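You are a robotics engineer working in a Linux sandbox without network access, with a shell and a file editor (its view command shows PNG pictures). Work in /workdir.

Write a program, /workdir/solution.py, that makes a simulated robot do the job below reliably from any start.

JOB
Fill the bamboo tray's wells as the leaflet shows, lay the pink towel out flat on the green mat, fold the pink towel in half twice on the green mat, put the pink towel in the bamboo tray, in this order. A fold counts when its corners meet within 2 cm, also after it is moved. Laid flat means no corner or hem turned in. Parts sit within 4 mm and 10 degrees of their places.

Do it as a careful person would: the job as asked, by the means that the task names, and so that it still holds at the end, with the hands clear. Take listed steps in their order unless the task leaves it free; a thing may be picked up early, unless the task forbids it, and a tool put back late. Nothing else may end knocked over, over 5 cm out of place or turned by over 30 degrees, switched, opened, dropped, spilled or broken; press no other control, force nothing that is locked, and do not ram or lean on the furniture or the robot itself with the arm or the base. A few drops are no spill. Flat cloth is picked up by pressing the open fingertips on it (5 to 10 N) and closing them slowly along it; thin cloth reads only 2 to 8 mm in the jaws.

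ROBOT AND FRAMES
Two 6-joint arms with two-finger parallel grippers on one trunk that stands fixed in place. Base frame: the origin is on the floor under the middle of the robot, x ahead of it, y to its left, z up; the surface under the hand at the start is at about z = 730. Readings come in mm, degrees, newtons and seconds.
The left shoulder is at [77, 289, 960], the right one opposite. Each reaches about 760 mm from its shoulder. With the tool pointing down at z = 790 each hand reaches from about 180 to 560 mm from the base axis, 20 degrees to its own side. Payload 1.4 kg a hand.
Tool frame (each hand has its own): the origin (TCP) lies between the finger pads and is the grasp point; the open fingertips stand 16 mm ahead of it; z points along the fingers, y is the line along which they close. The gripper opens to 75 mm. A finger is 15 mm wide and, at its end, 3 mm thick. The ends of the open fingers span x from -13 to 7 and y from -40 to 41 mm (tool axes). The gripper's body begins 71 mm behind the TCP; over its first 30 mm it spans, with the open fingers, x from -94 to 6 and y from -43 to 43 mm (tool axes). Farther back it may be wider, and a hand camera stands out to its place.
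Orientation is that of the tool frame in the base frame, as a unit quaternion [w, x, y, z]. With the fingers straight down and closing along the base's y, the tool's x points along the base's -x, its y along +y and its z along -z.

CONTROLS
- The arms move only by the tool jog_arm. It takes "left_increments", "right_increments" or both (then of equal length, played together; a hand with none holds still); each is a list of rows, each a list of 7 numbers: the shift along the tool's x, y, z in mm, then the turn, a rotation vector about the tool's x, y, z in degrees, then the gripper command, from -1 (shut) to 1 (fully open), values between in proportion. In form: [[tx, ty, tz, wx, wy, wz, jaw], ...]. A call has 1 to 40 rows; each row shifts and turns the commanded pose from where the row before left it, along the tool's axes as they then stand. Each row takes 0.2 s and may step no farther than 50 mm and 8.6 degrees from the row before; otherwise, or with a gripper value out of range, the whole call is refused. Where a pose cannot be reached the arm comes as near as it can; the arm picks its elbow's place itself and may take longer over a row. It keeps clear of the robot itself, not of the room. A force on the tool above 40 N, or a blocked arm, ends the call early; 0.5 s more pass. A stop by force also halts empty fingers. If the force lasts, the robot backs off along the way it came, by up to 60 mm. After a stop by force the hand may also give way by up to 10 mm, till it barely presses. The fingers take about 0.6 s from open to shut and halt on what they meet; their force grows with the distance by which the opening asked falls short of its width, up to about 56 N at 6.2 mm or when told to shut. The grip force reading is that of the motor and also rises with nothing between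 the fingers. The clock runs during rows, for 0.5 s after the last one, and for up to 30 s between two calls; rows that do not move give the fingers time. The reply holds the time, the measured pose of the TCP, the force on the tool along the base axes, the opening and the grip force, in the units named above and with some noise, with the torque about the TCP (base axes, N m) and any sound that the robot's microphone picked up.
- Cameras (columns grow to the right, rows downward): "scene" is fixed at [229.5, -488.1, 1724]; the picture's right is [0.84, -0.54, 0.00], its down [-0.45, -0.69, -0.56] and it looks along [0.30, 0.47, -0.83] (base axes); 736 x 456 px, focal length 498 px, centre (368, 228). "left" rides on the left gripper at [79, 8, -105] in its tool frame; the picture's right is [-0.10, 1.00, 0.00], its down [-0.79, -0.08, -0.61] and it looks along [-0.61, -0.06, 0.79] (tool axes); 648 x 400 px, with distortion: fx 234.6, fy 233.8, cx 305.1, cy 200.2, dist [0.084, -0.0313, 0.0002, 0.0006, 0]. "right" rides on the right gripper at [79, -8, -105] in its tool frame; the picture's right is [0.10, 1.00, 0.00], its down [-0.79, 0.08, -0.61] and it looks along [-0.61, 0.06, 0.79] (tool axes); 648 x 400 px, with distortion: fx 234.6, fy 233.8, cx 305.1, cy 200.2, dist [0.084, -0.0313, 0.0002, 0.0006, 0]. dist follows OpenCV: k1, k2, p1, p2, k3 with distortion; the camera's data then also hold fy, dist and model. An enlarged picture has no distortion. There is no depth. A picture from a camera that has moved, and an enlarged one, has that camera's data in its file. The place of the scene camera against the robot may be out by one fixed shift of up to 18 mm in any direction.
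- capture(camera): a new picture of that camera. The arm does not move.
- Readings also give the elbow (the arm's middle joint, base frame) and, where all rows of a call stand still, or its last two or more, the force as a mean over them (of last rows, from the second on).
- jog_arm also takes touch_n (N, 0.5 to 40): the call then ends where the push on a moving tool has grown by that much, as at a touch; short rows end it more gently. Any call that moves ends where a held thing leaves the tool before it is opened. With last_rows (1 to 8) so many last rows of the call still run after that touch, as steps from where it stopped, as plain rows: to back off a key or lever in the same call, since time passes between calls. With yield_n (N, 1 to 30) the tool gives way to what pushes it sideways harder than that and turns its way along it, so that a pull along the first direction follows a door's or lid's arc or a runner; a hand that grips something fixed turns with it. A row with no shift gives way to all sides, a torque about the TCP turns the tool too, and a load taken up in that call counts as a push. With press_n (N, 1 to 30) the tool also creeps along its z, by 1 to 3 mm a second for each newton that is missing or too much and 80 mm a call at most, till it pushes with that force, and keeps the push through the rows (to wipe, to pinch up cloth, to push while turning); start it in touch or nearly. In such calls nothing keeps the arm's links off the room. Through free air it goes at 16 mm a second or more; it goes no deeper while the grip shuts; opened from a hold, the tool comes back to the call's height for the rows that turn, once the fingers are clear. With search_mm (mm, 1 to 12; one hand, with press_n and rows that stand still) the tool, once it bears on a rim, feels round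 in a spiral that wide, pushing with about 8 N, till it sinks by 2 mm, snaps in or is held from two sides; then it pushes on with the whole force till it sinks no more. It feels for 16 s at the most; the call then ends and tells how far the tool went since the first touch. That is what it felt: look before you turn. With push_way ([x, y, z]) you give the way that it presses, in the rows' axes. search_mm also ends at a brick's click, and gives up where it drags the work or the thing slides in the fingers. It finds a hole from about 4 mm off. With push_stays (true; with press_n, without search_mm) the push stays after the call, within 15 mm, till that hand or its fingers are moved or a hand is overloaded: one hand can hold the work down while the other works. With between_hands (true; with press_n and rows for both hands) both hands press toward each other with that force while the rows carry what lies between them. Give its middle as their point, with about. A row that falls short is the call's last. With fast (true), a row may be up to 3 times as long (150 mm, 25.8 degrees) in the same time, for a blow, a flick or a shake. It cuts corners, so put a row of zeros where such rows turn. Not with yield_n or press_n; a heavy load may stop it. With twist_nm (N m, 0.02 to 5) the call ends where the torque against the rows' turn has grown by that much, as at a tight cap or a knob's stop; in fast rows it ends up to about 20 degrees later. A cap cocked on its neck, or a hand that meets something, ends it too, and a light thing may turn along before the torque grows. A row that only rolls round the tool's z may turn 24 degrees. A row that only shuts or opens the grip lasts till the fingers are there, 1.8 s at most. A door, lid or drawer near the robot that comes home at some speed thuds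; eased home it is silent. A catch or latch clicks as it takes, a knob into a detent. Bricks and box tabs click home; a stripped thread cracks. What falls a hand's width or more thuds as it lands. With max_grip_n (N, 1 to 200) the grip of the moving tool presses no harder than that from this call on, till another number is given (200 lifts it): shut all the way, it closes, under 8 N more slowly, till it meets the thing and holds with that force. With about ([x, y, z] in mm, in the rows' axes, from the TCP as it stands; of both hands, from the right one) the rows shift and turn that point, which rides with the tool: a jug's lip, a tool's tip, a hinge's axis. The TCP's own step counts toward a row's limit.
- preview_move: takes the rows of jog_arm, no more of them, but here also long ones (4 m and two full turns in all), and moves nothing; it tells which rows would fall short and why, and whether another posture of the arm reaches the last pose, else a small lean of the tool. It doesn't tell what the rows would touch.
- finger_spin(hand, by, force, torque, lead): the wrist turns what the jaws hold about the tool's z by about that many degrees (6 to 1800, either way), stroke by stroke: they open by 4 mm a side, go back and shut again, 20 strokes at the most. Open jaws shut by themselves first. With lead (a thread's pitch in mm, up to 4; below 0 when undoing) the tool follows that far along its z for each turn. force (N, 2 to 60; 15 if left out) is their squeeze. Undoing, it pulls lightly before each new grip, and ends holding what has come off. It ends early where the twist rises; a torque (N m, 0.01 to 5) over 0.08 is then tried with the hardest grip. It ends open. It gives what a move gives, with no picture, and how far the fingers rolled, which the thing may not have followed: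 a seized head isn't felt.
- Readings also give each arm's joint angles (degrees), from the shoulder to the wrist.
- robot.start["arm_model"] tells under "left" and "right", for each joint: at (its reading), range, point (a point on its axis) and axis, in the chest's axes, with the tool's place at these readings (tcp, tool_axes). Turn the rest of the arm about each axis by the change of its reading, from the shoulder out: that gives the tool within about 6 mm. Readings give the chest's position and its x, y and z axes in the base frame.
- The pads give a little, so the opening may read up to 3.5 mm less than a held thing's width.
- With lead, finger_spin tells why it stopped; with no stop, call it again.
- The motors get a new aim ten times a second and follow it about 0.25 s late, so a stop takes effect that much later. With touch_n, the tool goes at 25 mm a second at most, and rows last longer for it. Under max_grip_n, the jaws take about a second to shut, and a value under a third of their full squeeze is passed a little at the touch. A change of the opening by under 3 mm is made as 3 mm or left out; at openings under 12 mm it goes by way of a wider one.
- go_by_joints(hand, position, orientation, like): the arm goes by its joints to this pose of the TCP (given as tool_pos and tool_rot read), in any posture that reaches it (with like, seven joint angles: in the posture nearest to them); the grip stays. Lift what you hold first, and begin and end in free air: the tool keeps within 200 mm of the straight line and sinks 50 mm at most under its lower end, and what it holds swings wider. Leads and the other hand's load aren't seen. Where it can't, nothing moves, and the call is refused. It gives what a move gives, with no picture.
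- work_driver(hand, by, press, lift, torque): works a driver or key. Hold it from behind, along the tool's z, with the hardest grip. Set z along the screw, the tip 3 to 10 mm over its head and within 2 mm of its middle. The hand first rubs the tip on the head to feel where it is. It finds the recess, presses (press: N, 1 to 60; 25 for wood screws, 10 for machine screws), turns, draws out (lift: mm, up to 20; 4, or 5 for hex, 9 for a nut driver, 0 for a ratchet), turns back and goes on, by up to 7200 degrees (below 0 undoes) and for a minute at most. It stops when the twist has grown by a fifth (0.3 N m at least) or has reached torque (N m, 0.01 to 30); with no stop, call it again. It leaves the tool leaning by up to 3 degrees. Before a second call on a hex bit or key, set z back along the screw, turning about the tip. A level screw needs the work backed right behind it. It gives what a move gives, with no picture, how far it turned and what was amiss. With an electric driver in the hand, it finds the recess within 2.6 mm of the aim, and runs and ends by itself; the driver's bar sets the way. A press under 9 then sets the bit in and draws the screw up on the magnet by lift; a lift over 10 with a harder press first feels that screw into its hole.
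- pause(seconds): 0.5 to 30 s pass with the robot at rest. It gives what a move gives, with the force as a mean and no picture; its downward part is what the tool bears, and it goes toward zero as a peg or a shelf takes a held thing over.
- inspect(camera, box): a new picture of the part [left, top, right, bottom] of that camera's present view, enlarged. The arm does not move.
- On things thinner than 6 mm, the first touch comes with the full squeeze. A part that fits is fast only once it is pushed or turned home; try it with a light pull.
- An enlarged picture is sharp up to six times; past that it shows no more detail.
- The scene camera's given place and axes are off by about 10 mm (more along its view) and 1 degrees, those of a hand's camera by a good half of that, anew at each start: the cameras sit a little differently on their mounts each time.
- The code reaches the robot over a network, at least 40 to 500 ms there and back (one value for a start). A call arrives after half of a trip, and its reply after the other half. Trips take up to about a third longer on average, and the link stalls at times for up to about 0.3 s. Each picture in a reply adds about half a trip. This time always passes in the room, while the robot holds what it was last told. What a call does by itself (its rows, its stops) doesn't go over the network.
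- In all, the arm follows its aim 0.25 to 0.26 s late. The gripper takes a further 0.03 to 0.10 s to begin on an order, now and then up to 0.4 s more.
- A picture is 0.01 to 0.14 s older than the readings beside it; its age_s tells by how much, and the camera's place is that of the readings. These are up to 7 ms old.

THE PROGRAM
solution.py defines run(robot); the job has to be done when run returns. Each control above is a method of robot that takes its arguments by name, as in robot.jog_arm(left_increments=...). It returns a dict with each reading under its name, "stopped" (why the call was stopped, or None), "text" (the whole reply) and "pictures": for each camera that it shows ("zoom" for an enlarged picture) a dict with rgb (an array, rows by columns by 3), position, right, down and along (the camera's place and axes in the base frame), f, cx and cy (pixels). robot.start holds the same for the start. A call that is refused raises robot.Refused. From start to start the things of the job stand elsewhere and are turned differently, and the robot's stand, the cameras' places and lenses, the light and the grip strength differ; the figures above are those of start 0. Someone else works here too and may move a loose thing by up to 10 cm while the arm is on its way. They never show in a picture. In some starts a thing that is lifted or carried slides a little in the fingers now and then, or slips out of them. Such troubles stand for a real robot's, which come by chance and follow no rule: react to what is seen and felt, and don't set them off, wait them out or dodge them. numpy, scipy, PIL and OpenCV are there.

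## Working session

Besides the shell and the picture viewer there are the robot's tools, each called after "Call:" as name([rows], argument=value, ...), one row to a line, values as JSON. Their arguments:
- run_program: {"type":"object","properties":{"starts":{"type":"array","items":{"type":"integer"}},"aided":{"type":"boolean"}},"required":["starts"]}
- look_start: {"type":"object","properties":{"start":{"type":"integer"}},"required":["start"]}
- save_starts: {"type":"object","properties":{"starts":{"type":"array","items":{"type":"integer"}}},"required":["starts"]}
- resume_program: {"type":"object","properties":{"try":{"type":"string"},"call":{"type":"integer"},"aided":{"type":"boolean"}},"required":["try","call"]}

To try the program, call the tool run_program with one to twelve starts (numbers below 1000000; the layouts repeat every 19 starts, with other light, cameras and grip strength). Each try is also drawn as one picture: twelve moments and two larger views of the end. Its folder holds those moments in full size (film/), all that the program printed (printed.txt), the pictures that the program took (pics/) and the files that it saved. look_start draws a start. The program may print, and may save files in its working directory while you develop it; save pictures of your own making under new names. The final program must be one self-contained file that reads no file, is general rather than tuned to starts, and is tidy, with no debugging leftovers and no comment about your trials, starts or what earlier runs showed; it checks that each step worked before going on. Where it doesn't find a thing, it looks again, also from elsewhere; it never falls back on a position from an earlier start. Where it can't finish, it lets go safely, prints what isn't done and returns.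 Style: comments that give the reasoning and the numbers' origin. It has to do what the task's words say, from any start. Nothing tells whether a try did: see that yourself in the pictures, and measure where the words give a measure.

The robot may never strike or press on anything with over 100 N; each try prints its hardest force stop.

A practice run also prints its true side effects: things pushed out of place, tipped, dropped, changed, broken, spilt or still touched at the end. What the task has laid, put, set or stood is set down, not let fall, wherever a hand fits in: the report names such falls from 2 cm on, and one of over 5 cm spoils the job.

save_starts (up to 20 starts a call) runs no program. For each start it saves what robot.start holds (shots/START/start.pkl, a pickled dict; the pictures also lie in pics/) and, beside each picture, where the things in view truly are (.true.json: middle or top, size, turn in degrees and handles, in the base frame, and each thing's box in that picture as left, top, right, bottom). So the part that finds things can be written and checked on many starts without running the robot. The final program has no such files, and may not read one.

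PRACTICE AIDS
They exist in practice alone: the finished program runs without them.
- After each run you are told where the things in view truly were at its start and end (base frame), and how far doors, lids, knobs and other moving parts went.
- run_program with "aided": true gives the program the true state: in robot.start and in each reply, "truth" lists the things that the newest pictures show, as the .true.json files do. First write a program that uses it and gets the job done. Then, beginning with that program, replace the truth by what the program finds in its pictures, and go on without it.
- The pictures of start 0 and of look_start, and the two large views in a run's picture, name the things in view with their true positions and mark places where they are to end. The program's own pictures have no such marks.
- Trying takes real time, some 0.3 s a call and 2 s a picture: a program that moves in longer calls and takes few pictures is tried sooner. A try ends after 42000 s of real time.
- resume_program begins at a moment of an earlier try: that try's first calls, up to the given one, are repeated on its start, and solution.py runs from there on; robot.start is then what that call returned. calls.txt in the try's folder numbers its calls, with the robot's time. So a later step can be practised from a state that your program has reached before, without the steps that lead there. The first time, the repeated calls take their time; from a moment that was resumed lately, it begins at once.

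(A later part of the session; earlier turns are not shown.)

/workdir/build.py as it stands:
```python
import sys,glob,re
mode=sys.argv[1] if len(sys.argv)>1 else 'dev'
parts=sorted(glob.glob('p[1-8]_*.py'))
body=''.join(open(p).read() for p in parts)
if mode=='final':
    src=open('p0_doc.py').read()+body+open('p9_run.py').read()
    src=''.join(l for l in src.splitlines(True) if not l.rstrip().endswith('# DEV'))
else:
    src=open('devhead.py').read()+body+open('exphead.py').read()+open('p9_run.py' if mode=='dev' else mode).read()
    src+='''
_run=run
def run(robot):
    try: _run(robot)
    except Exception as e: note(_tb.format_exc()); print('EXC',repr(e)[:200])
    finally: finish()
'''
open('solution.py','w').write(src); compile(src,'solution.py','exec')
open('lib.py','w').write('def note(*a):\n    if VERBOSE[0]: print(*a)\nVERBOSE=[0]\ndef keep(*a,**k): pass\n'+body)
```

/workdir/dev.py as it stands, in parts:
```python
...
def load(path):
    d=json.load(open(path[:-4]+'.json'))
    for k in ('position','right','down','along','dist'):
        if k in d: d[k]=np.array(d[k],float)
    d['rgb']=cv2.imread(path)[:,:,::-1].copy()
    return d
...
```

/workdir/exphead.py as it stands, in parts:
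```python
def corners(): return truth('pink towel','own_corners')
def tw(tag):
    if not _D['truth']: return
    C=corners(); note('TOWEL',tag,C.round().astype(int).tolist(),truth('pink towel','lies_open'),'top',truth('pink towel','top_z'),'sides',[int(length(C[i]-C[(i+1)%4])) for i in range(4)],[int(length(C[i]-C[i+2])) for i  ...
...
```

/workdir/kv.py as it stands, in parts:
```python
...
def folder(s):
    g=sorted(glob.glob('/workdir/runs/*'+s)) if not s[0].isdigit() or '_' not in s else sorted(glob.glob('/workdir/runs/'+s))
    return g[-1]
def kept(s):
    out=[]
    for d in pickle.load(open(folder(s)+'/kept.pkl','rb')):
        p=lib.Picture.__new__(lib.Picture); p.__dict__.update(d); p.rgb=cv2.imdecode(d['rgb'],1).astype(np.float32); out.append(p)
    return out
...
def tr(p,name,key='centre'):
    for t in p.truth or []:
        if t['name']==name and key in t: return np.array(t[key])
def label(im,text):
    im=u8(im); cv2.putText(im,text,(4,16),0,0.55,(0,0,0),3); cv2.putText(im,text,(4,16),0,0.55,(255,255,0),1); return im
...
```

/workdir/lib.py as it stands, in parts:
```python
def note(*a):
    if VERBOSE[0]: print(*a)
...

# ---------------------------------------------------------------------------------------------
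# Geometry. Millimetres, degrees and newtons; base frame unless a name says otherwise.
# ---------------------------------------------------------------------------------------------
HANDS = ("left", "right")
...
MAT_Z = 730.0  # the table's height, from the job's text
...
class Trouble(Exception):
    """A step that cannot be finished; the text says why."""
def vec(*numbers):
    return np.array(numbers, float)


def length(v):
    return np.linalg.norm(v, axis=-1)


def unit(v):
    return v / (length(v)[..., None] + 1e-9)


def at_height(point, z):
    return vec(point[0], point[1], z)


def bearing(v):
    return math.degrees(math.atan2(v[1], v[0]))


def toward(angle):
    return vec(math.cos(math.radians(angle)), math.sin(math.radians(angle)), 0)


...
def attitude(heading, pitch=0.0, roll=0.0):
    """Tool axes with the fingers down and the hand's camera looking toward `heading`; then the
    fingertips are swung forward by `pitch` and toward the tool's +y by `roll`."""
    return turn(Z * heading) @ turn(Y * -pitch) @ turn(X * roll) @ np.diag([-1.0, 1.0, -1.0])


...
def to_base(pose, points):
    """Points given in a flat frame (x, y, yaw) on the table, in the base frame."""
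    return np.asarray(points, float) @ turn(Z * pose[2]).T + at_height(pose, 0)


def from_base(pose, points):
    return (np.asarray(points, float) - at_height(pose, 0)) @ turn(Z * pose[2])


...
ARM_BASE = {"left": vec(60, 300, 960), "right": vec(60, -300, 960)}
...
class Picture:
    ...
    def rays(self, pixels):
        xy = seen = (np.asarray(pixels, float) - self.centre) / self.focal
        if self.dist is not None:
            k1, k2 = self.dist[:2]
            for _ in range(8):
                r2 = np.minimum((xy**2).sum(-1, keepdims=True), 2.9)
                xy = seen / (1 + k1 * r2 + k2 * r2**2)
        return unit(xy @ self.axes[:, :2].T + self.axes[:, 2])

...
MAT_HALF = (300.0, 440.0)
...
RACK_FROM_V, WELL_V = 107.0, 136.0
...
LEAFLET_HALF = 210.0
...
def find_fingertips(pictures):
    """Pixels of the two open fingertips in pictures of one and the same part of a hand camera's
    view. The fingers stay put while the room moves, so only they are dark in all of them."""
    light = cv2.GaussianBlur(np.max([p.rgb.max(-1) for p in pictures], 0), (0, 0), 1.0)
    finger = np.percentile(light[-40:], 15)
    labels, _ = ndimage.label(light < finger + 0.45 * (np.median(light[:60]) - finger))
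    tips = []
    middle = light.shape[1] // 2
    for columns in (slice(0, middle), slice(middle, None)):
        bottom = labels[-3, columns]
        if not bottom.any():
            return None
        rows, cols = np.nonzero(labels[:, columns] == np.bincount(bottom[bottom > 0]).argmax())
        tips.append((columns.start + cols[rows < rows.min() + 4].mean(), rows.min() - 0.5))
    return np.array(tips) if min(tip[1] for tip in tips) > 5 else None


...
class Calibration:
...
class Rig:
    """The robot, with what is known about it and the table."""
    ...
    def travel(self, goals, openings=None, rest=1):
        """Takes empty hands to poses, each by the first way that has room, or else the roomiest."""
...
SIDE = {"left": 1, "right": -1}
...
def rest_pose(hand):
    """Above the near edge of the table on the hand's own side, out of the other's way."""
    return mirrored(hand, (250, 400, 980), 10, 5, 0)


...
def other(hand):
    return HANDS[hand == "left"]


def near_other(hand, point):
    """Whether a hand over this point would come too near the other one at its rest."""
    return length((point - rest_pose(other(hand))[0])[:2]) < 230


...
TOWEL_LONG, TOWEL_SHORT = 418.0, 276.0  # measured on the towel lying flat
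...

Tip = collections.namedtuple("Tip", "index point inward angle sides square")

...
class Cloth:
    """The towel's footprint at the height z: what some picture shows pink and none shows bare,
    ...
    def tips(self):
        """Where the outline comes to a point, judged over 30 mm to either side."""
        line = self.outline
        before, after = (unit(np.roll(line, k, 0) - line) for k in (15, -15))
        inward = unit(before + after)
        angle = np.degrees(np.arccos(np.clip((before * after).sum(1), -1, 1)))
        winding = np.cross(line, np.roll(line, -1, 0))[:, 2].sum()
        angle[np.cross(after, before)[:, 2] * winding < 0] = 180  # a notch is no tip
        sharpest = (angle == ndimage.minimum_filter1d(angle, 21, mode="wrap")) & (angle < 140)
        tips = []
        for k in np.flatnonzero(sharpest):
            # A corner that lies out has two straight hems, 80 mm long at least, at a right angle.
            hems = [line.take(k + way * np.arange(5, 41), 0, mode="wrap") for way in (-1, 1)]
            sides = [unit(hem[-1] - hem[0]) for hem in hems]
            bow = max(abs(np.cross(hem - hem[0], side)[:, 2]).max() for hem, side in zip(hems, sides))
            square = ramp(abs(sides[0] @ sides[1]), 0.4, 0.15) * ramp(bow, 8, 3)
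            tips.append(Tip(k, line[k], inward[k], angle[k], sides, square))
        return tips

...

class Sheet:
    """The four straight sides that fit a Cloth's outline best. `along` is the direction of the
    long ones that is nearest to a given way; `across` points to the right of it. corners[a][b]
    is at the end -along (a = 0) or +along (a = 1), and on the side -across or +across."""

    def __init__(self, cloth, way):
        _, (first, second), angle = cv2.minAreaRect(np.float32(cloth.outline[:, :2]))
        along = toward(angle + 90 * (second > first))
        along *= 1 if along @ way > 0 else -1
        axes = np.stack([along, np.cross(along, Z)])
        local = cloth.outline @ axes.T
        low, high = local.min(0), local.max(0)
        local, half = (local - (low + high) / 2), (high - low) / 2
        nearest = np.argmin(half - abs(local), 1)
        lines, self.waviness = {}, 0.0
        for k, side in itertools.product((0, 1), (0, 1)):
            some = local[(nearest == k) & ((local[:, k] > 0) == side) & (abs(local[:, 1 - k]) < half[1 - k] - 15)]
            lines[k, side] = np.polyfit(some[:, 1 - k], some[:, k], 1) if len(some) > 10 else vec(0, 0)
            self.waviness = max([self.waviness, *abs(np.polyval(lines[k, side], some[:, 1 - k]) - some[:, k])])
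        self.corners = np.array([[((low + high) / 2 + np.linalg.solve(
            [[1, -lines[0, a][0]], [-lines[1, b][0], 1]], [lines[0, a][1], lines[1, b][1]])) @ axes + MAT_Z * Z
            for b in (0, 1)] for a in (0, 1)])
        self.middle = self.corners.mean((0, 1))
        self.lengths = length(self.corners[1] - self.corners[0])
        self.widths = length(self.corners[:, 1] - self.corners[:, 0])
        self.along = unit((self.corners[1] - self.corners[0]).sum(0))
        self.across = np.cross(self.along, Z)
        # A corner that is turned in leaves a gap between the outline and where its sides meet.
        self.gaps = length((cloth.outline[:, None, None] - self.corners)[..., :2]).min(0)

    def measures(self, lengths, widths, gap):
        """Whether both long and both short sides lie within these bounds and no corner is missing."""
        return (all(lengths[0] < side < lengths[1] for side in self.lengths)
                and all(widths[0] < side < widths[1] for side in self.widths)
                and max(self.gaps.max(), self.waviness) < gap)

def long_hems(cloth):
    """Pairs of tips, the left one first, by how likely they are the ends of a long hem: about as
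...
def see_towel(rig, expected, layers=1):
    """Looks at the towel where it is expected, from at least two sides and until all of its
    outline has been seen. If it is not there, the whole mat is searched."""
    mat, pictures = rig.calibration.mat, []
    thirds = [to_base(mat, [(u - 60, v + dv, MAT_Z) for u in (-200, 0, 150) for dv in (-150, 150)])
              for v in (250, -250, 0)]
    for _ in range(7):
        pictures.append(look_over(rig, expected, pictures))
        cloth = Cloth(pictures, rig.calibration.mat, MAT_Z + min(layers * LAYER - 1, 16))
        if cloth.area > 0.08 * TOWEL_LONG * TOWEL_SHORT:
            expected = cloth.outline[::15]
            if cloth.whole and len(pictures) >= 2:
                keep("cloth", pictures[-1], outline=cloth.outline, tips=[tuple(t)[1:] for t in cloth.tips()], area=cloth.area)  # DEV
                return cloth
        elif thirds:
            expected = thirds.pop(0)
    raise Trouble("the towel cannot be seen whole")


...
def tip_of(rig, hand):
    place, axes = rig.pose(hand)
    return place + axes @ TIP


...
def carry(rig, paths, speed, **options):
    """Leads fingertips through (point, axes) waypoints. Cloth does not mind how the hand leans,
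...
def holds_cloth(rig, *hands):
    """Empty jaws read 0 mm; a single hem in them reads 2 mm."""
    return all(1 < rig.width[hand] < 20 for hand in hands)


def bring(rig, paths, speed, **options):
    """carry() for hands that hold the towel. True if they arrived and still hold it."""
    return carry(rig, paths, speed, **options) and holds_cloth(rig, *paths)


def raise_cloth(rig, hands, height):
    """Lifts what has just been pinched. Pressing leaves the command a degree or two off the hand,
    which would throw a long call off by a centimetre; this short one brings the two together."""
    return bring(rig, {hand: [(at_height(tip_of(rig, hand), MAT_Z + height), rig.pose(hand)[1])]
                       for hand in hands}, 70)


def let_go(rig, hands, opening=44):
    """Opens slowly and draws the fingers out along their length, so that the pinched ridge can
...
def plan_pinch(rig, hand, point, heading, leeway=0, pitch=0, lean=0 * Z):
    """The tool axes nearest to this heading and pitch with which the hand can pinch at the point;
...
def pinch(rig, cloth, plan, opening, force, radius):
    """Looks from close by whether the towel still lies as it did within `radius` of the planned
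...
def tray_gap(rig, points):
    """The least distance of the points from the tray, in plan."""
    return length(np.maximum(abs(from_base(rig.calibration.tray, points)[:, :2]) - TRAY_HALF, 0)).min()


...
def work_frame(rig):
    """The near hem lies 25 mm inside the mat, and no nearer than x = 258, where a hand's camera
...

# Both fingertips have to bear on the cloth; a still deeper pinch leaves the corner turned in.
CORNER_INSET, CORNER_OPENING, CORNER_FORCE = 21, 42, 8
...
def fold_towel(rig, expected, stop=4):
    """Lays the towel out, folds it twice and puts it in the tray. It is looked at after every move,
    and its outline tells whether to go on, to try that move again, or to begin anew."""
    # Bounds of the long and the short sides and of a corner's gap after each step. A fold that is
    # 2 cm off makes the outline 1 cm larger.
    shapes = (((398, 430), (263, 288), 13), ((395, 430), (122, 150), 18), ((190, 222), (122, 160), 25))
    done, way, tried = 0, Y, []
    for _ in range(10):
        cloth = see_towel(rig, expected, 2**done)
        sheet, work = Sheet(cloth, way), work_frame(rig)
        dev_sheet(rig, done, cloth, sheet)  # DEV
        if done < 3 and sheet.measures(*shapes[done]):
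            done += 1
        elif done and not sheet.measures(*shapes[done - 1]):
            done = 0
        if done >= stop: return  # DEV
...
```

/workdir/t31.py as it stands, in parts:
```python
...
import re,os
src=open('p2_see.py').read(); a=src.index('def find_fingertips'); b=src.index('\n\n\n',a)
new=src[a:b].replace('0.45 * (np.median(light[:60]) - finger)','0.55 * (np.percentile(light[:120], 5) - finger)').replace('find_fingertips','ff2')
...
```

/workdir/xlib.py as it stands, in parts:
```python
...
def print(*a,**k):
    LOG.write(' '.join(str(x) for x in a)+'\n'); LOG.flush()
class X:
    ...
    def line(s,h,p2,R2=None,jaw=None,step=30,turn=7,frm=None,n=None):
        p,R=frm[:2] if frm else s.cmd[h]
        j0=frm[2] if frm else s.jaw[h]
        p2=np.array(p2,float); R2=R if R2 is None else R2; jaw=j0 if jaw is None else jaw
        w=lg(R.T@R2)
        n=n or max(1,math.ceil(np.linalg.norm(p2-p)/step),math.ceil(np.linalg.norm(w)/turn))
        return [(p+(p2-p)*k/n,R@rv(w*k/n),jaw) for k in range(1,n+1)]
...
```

```bash
cd /workdir && python - <<'EOF'
s=open('p2_see.py').read()
s=s.replace("    labels, _ = ndimage.label(light < finger + 0.45 * (np.median(light[:60]) - finger))","    labels, _ = ndimage.label(light < finger + 0.55 * (np.percentile(light[:120], 5) - finger))")
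open('p2_see.py','w').write(s)
EOF
python build.py dev; cat > t32.py <<'EOF'
from kv import *
from lib import *
import os
seen=set(); ims=[]
for r in sorted(glob.glob('runs/*'))[::-1]:
    st=r.split('start')[1]
    if not os.path.exists(r+'/kept.pkl') or os.path.getsize(r+'/kept.pkl')<1e5: continue
    if st in seen and int(r[5:8])<70: continue
    K=kept(r[5:]); cl=[i for i,p in enumerate(K) if p.tag=='cloth']
    S=[p for p in K if p.tag=='survey']
    if not S or not S[0].truth: continue
    if cl and int(r[5:8])>=70: P=K[cl[0]-2:cl[0]]; kind='look'
    else: P=S; kind='survey'
    seen.add(st); p=P[-1]
    c=Cloth(P,p.state[36:39],735)
    C=tr(p,'pink towel','own_corners')
    if C is None or not c.area: continue
    C=C+at_height(p.state[36:39],0)-at_height(tr(p,'green mat','top'),0)
    nm=lambda t:(str(np.argmin(length(C-t.point))) if length(C-t.point).min()<22 else '-')
    T=c.tips(); line=c.outline
    def ang(k,n):
        a,b=unit(line[k-n]-line[k]),unit(line[(k+n)%len(line)]-line[k]); return np.degrees(np.arccos(a@b))
    a,b=max(itertools.combinations(T,2),key=lambda q:length(q[0].point-q[1].point))
    print(r[5:],kind,c.whole,'ends',nm(a),nm(b),int(length(a.point-b.point)),*[f'{nm(t)}:{t.angle:.0f}/{min(ang((t.index+d)%len(line),5) for d in (-2,-1,0,1,2)):.0f}/{length(t.point-line.mean(0)):.0f}' for t in T])
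EOF
python t32.py
```

```text
073_start6 look True ends 3 2 272 3:105/125/149 -:112/143/131 0:101/171/110 -:106/127/85 -:110/119/96 -:117/140/109 2:84/113/124
073_start12 look True ends - 3 285 -:108/143/145 3:94/140/149 -:96/127/118 -:136/148/90 -:117/130/99 -:133/118/107 2:101/110/125
073_start0 look True ends 3 2 285 -:130/139/116 -:95/137/114 3:97/118/146 0:90/154/99 -:102/137/82 -:109/120/99 2:97/105/141
071_start9 look True ends 3 2 266 -:137/154/107 3:102/123/138 0:107/161/109 -:137/140/81 -:113/112/89 -:125/122/102 2:62/111/129
071_start6 look True ends 3 2 268 3:112/141/147 -:113/149/135 0:103/166/112 -:115/130/84 -:108/123/96 -:120/122/108 2:86/112/123
071_start18 look True ends - 3 284 -:93/100/145 -:134/163/108 3:95/127/145 -:74/128/114 -:114/143/94 -:111/119/124
071_start0 look True ends 3 2 283 -:136/159/113 -:106/149/111 3:99/126/144 0:108/160/99 -:133/132/82 -:115/126/101 2:93/111/140
070_start9 look True ends 3 2 266 -:137/154/108 3:102/120/138 0:108/129/108 -:137/142/81 -:112/112/90 -:129/119/103 2:60/107/130
070_start15 look True ends 2 3 264 2:91/117/132 -:139/143/104 3:93/127/133 0:95/149/108 -:111/130/81 -:112/118/90
043_start29 survey True ends 2 3 290 2:95/109/144 3:99/126/149 -:115/123/104 -:122/145/80 -:116/125/99 -:105/116/119
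043_start26 survey True ends - 2 278 -:75/117/144 -:119/112/107 -:138/143/75 -:115/140/91 -:121/143/112 2:90/118/136
043_start25 survey True ends - 2 298 -:77/69/121 -:36/68/149 3:69/105/125 -:125/116/106 0:135/138/98 -:139/145/81 -:114/126/103 -:106/119/126 2:69/159/152
043_start24 survey True ends 3 2 271 -:117/122/139 3:108/135/132 -:112/143/105 0:122/151/102 -:122/150/82 -:112/129/98 -:140/132/114 2:92/116/141
043_start20 survey True ends 3 2 264 3:89/109/133 -:106/111/106 0:129/137/97 -:124/161/96 2:93/109/136
042_start5 survey True ends - 2 271 -:106/92/139 3:104/128/131 -:114/136/103 0:117/147/101 -:119/150/80 -:112/124/95 -:139/159/112 2:86/107/142
042_start4 survey True ends - - 286 -:103/133/149 -:101/121/141 -:104/106/128 -:111/144/93 -:123/132/113
041_start8 survey True ends 3 2 278 3:82/109/147 -:108/102/120 -:117/134/97 -:106/126/115 2:59/121/134
040_start28 survey True ends 3 2 265 3:94/118/138 0:104/156/110 -:139/147/80 -:114/124/88 -:124/140/100 2:59/112/128
035_start13 survey True ends 2 3 263 2:48/47/132 3:93/112/134 -:117/133/117 0:78/153/104 -:114/140/81 -:106/113/96 -:138/171/101
011_start2 survey True ends - 3 273 -:106/146/141 -:69/57/108 3:93/122/136 0:124/144/122 -:131/156/92 -:114/129/97 -:127/126/102 2:97/113/118
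011_start16 survey True ends 2 3 269 2:91/108/142 -:67/74/100 3:41/74/128 -:101/160/93 -:132/138/72 -:107/120/90
007_start22 survey True ends 3 2 267 3:53/86/138 -:90/101/123 -:114/131/89 -:111/111/103 2:51/123/133
007_start1 survey True ends 3 2 261 -:128/149/114 3:95/111/128 -:102/114/107 -:115/133/99 2:94/103/136
```

```bash
cd /workdir && python cv.py 073_start12,073_start0,073_start6,071_start18 4 .72 1
```

```text
(no output)
```

View /workdir/v/b.png

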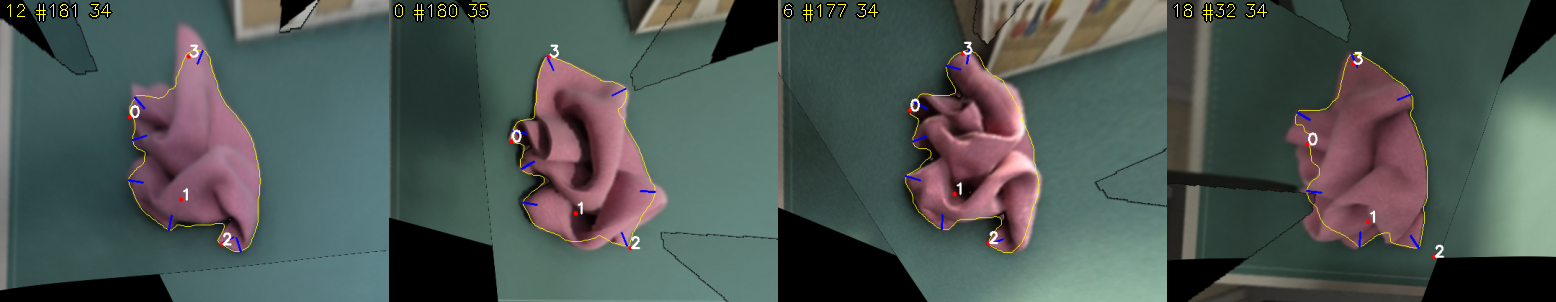

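```bash
cd /workdir && python - <<'EOF'
s=open('p5_towel.py').read()
s=s.replace('"index point inward angle sides square"','"index point inward angle blunt sides square"')
s=s.replace('''            tips.append(Tip(k, line[k], inward[k], angle[k], sides, square))''','''            tips.append(Tip(k, line[k], inward[k], angle[k], blunt[k], sides, square))''')
s=s.replace('''        """Where the outline comes to a point, judged over 30 mm to either side."""
        line = self.outline
        before, after = (unit(np.roll(line, k, 0) - line) for k in (15, -15))
        inward = unit(before + after)
        angle = np.degrees(np.arccos(np.clip((before * after).sum(1), -1, 1)))
''','''        """Where the outline comes to a point, judged over 30 mm to either side. `blunt` is the
        angle over 10 mm: about 110 degrees for a true corner, and more for a rounded fold."""
        line = self.outline
        before, after, *close = (unit(np.roll(line, k, 0) - line) for k in (15, -15, 5, -5))
        inward = unit(before + after)
        angle, blunt = (np.degrees(np.arccos(np.clip((a * b).sum(1), -1, 1)))
                        for a, b in ((before, after), close))
        blunt = ndimage.minimum_filter1d(blunt, 5, mode="wrap")
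''')
a=s.index('class Sheet'); b=s.index('        self.middle = self.corners.mean')
s=s[:a]+'''class Sheet:
    """The four sides that fit a Cloth's outline best; dragging bows a hem by a centimetre, so
    long sides are parabolas. `along` is the direction of the longer two that is nearest to a given
    way; `across` points to the right of it. corners[a][b] is at the end -along (a = 0) or +along
    (a = 1), and on the side -across or +across."""

    def __init__(self, cloth, way):
        _, (first, second), angle = cv2.minAreaRect(np.float32(cloth.outline[:, :2]))
        along = toward(angle + 90 * (second > first))
        along *= 1 if along @ way > 0 else -1
        axes = np.stack([along, np.cross(along, Z)])
        local = cloth.outline @ axes.T
        low, high = local.min(0), local.max(0)
        local, half = (local - (low + high) / 2), (high - low) / 2
        nearest = np.argmin(half - abs(local), 1)
        sides, self.waviness = {}, 0.0
        for k, side in itertools.product((0, 1), (0, 1)):
            some = local[(nearest == k) & ((local[:, k] > 0) == side) & (abs(local[:, 1 - k]) < half[1 - k] - 20)]
            sides[k, side] = np.poly1d(np.polyfit(some[:, 1 - k], some[:, k], 1 + (half[1 - k] > 120))
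                                       if len(some) > 10 else 0)
            self.waviness = max([self.waviness, *abs(sides[k, side](some[:, 1 - k]) - some[:, k])])
        self.corners = np.zeros((2, 2, 3))
        for a, b in itertools.product((0, 1), (0, 1)):
            meet = vec(0, 0)
            for k in (0, 1) * 3:
                meet[k] = np.clip(sides[k, (a, b)[k]](meet[1 - k]), -half[k] - 30, half[k] + 30)
            self.corners[a, b] = ((low + high) / 2 + meet) @ axes + MAT_Z * Z
'''+s[b:]
s=s.replace("tips=[tuple(t)[1:] for t in cloth.tips()]","tips=[tuple(t)[1:] for t in cloth.tips()]")
s=s.replace("if cloth.whole and len(pictures) >= 2:","if cloth.whole and len(pictures) >= 2 + (layers == 1 and cloth.area < 0.4 * TOWEL_LONG * TOWEL_SHORT):")
open('p5_towel.py','w').write(s)

s=open('p6_cloth.py').read()
a=s.index('# Both fingertips have to bear'); b=s.index('# ---------------------------------------------------------------------------------------------\n# Folding it')
s=s[:a]+'''# Both fingertips have to bear on the cloth, but a deep pinch leaves the corner curled.
CORNER_INSETS, CORNER_OPENING, CORNER_FORCE = (22, 29, 36), 40, 8


def plan_corner(rig, hand, tip, outward):
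    """A corner is pinched across its bisector, with the hand facing `outward` or the heap; in the
    latter case it is pitched forward, to keep the fingers' sloping backs off the heap."""
    return plan_pinch(rig, hand, tip.point + CORNER_INSETS[0] * tip.inward,
                      bearing(tip.inward) + 180 * outward, 80, 0 if outward else 20)


def pinch_corner(rig, cloth, tip, plan):
    """A corner that slips from between the fingers is tried again farther in."""
    return any(pinch(rig, cloth, plan._replace(point=at_height(tip.point + inset * tip.inward, MAT_Z)),
                     CORNER_OPENING, CORNER_FORCE, 60) is not None for inset in CORNER_INSETS)


def tow_goal(rig, hand, start, work, side):
    """Where a corner is towed to: along the near hem's place to the left (side 1) or the right,
    by 340 mm if the mat, the tray and the arm's reach allow."""
    goals = to_base(work, [(35, side * v, MAT_Z) for v in range(100, 330, 10)])
    for goal, farther in zip(goals, goals[1:]):
        if (length(goal - start) > 340 or tray_gap(rig, [farther]) < 35
                or abs(from_base(rig.calibration.mat, farther)[1]) > MAT_HALF[1] - 30
                or length((farther - ARM_BASE[hand])[:2]) > 500):
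            break
    return goal


def tow(rig, hand, goal, work):
    """Draws a held corner low over the mat and leaves it at the goal. That pulls the heap out and
    straightens the hem from this corner to the next."""
    start, side = tip_of(rig, hand), np.sign(from_base(work, goal)[1])
    axes = attitude(work[2] - side * (90 if side == SIDE[hand] else 35), 15)
    if bring(rig, {hand: [((start + goal) / 2 + 40 * Z, axes), (goal + 45 * Z - 25 * side * Y, axes),
                          (goal + 12 * Z, axes)]}, 130, rest=1):
        let_go(rig, [hand], 36)


def spread(rig, work, outward):
    """Lifts the towel by the held ends of a long hem, draws that hem taut, and lays the towel down
    with the same face up, dragging it a little so that it comes to lie smooth. The hem that is
    held ends as the far one if the hands face `outward`."""
    def way(span, stages):
        return {hand: [(to_base(work, (TOWEL_SHORT + 20 - u if outward else u, SIDE[hand] * span / 2, MAT_Z + z)),
                        attitude(work[2] + 40 * SIDE[hand] * (1 if outward else -1), 15))
                       for u, z in stages] for hand in HANDS}

    def span():
        return length(tip_of(rig, "left") - tip_of(rig, "right"))

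    # The hanging hem is to touch down 50 mm beyond its place, if the leaflet leaves room for that.
    far = TOWEL_SHORT + 50
    if rig.leaflet is not None and not outward:
        foot = from_base(work, to_base(rig.leaflet, [(0, v, 0) for v in np.linspace(-1, 1, 15) * LEAFLET_HALF]))
        far = max(TOWEL_SHORT, min([far] + [u - 25 for u, v, _ in foot if abs(v) < TOWEL_LONG / 2 + 30]))
    if raise_cloth(rig, HANDS, 50) and bring(rig, way(min(span(), 355), [(170, TOWEL_SHORT + 15)]), 150, rest=1):
        # A joint's friction turning round passes for a touch, but only once.
        for _ in range(3):
            if span() < TOWEL_LONG - 50:
                carry(rig, way(TOWEL_LONG - 30, [(170, TOWEL_SHORT + 15)]), 25, touch_n=5)
        note("SPAN", span(), far, outward, rig.width); tw("taut")  # DEV
        taut = span() - 4
        if (holds_cloth(rig, *HANDS) and bring(rig, way(taut, [(far, TOWEL_SHORT + 10)]), 130, rest=2)
                and bring(rig, way(taut, [(far - 50, 245), (110, 110), (45, 40), (15, 12)]), 130, rest=1)):
            tw("laid")  # DEV
            return let_go(rig, HANDS, 36)
    # If one corner has slipped out, the other is towed aside, so that it does not end in a heap.
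    for hand in HANDS:
        if holds_cloth(rig, hand) and not holds_cloth(rig, other(hand)):
            rig.travel({other(hand): rest_pose(other(hand))})
            tow(rig, hand, tow_goal(rig, hand, at_height(work, MAT_Z), work, SIDE[hand]), work)


def lay_out(rig, cloth, work, tried):
    """One move toward a flat towel: both hands spread it if they can take the ends of a long hem;
    otherwise one hand tows the tip that is most like a corner. `tried` holds the places pinched so
    far: they are avoided, and the more there are, the less likely a hem will do."""
    def staleness(*tips):
        return 12 * sum(length(tip.point - point) < 50 for tip in tips for point in tried)

    hems, options = long_hems(cloth), []
    for score, *tips in hems[:4]:
        way = tips[0].point - tips[1].point
        score -= staleness(*tips)
        if score > max(-45 - 8 * len(tried), hems[0][0] - 70) and length(way) > 320 and abs(bearing(way) - 90) < 70:
            outward = np.cross(way, cloth.outline.mean(0) - tips[1].point)[2] > 0
            plans = [plan_corner(rig, hand, tip, outward) for hand, tip in zip(HANDS, tips)]
            note("PAIR", score, *[tip.point for tip in tips], outward, [p.cost for p in plans])  # DEV
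            cost = sum(plan.cost for plan in plans)
            if cost < 110:
                options.append((cost / 2 - score, tips, plans, outward))
    if options:
        _, tips, plans, outward = min(options, key=lambda option: option[0])
        tried += [tip.point for tip in tips]
        rig.travel({"right": rest_pose("right")})
        if all(pinch_corner(rig, cloth, tip, plan) for tip, plan in zip(tips, plans)):
            spread(rig, work, outward)
        return
    # A corner is sharp and sticks far out. It should go a long way, and away from the heap.
    for tip, (hand, side) in itertools.product(cloth.tips(), (("right", -1), ("left", -1), ("left", 1))):
        goal = tow_goal(rig, hand, tip.point, work, side)
        cost = (tip.blunt + staleness(tip) - length(cloth.outline - tip.point).max()
                + 2 * max(0, 160 - length(goal - tip.point)) + 25 * (side != SIDE[hand])
                - 70 * unit(goal - tip.point) @ unit(tip.point - cloth.outline.mean(0)))
        if not near_other(hand, tip.point):
            options += [(cost + plan.cost / 2, tip, plan, goal)
                        for plan in (plan_corner(rig, hand, tip, outward) for outward in (False, True))]
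    cost, tip, plan, goal = min(options, key=lambda option: option[0], default=[math.inf] * 4)
    if cost == math.inf:
        raise Trouble("no hand can reach a corner of the towel")
    note("TOW", plan.hand, plan.point, goal, bearing(-plan.axes[:, 0]))  # DEV
    tried.append(tip.point)
    rig.travel({other(plan.hand): rest_pose(other(plan.hand))})
    if pinch_corner(rig, cloth, tip, plan) and raise_cloth(rig, [plan.hand], 40):
        tow(rig, plan.hand, goal, work)


'''+s[b:]
s=s.replace("(((398, 430), (263, 288), 13),","(((390, 430), (258, 290), 13),").replace("for _ in range(10):","for _ in range(8):")
open('p6_cloth.py','w').write(s)
EOF
python build.py dev; cat > t33.py <<'EOF'
from kv import *
from lib import *
import lib,pickle
class Stop(Exception): pass
def stop(*a,**k): raise Stop
def rig_at(r,n):
    st=pickle.load(open(folder(r)+'/states.pkl','rb'))[n]
    rig=Rig.__new__(Rig); rig.calibration=Calibration.__new__(Calibration); rig.calibration.__dict__.update(st.pop('cal')); rig.__dict__.update(st); rig.travel=stop; rig.standing=[(0,WELL_V,100,20)]
    return rig
if __name__=='__main__':
  for r in sys.argv[1].split(','):
    K=kept(r); n=0
    for i,p in enumerate(K):
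        if p.tag!='cloth': continue
        n+=1
        if n>int(sys.argv[2]): break
        c=Cloth(K[i-2:i],p.state[36:39],735); rig=rig_at(r,p.n); sh=Sheet(c,Y)
        C=tr(p,'pink towel','own_corners')+at_height(p.state[36:39],0)-at_height(tr(p,'green mat','top'),0)
        nm=lambda q:f'{np.argmin(length(C-q))}+{length(C-q).min():.0f}'
        out=[]
        lib.note=lambda *a: out.append(f'{a[0]} {a[1]} {nm(a[2])} ->{a[3][:2].round()}' if a[0]=='TOW' else f'PAIR {a[1]:.0f} {nm(a[2])} {nm(a[3])} {a[5]}')
        if c.area>1e5: out.append(f'L{sh.lengths.round()} W{sh.widths.round()} g{sh.gaps.ravel().round()} w{sh.waviness:.0f} err{length((sh.corners.reshape(4,1,3)-C)[...,:2]).min(1).round()}')
        else:
          try: lay_out(rig,c,work_frame(rig),[])
          except Stop: pass
        print(r[-4:],p.n,int(c.area/1000),*out)
EOF
python t33.py 073_start12,073_start0,073_start6,071_start18,071_start6,071_start0,070_start15 4
```

```text
rt12 181 33 TOW right 2+22 ->[ 287. -166.]
rt12 200 60 PAIR 7 3+2 2+22 [20.0, 0.0]
rt12 217 66 PAIR -17 3+0 2+6 [20.0, 36.0]
rt12 250 112 L[418. 405.] W[268. 265.] g[2. 7. 1. 1.] w4 err[ 6.  6. 13.  7.]
art0 180 35 TOW right 2+25 ->[ 322. -115.]
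art0 199 49 TOW left 3+22 ->[325. 455.]
art0 218 42 TOW left 3+22 ->[325. 455.]
art0 239 41 TOW left 2+119 ->[324. 455.]
art6 177 33 TOW left 2+24 ->[371. -84.]
art6 195 43 TOW left 0+30 ->[369. 376.]
art6 215 46 TOW left 3+25 ->[369. 376.]
art6 234 47 TOW left 3+25 ->[369. 365.]
rt18 32 34 TOW left 2+45 ->[281. -37.]
rt18 53 33 TOW left 2+46 ->[281. -37.]
rt18 71 33 TOW left 2+45 ->[282. -32.]
art6 24 33 TOW left 1+32 ->[367. 366.]
art6 44 60 PAIR 23 3+33 2+11 [inf, 35.0] TOW left 0+23 ->[368. 366.]
art6 74 56 TOW left 2+27 ->[369. 256.]
art6 97 56 TOW left 2+24 ->[369. 246.]
art0 24 35 TOW right 2+26 ->[ 322. -115.]
art0 43 61 PAIR 5 3+3 2+7 [15.0, 0.0]
art0 74 54 TOW left 0+24 ->[324. 455.]
art0 100 57 TOW left 0+25 ->[325. 455.]
rt15 24 30 TOW right 2+27 ->[ 290. -165.]
rt15 42 60 PAIR 12 3+6 2+11 [25.0, 30.0] PAIR -41 0+4 2+11 [0.0, 0.0]
rt15 70 102 L[367. 403.] W[240. 280.] g[ 3.  0. 15.  1.] w21 err[24. 11. 11.  2.]
rt15 88 103 L[378. 401.] W[248. 264.] g[1. 1. 4. 3.] w23 err[21.  7.  7.  6.]
```

```bash
cd /workdir && ls && wc -l p*.py
```

```text
build.py
cv.py
dev.py
devhead.py
exp.py
exp_flat1.py
exp_flip.py
exphead.py
fit0.py
kv.py
last
layouts.pkl
lg
lib.py
montage.py
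mv.py
old_exphead.txt
old_p5.txt
p0_doc.py
p1_base.py
p2_see.py
p3_move.py
p4_parts.py
p5_towel.py
p6_cloth.py
p9_run.py
pics
poses.pkl
poses13.pkl
ps.py
queue.txt
runs
shots
show.py
solution.py
start0
stats.py
t1.py
t10.py
t11.py
t12.py
t13.py
t14.py
t15.py
t16.py
t17.py
t18.py
t19.py
t2.py
t20.py
t21.py
t22.py
t23.py
t24.py
t25.py
t26.py
t27.py
t28.py
t29.py
t3.py
t30.py
t31.py
t32.py
t33.py
t4.py
t5.py
t6.py
t7.py
t8.py
t9.py
v
xlib.py
     7 p0_doc.py
   144 p1_base.py
   487 p2_see.py
   380 p3_move.py
   494 p4_parts.py
   170 p5_towel.py
   430 p6_cloth.py
    28 p9_run.py
    14 ps.py
  2154 total
```

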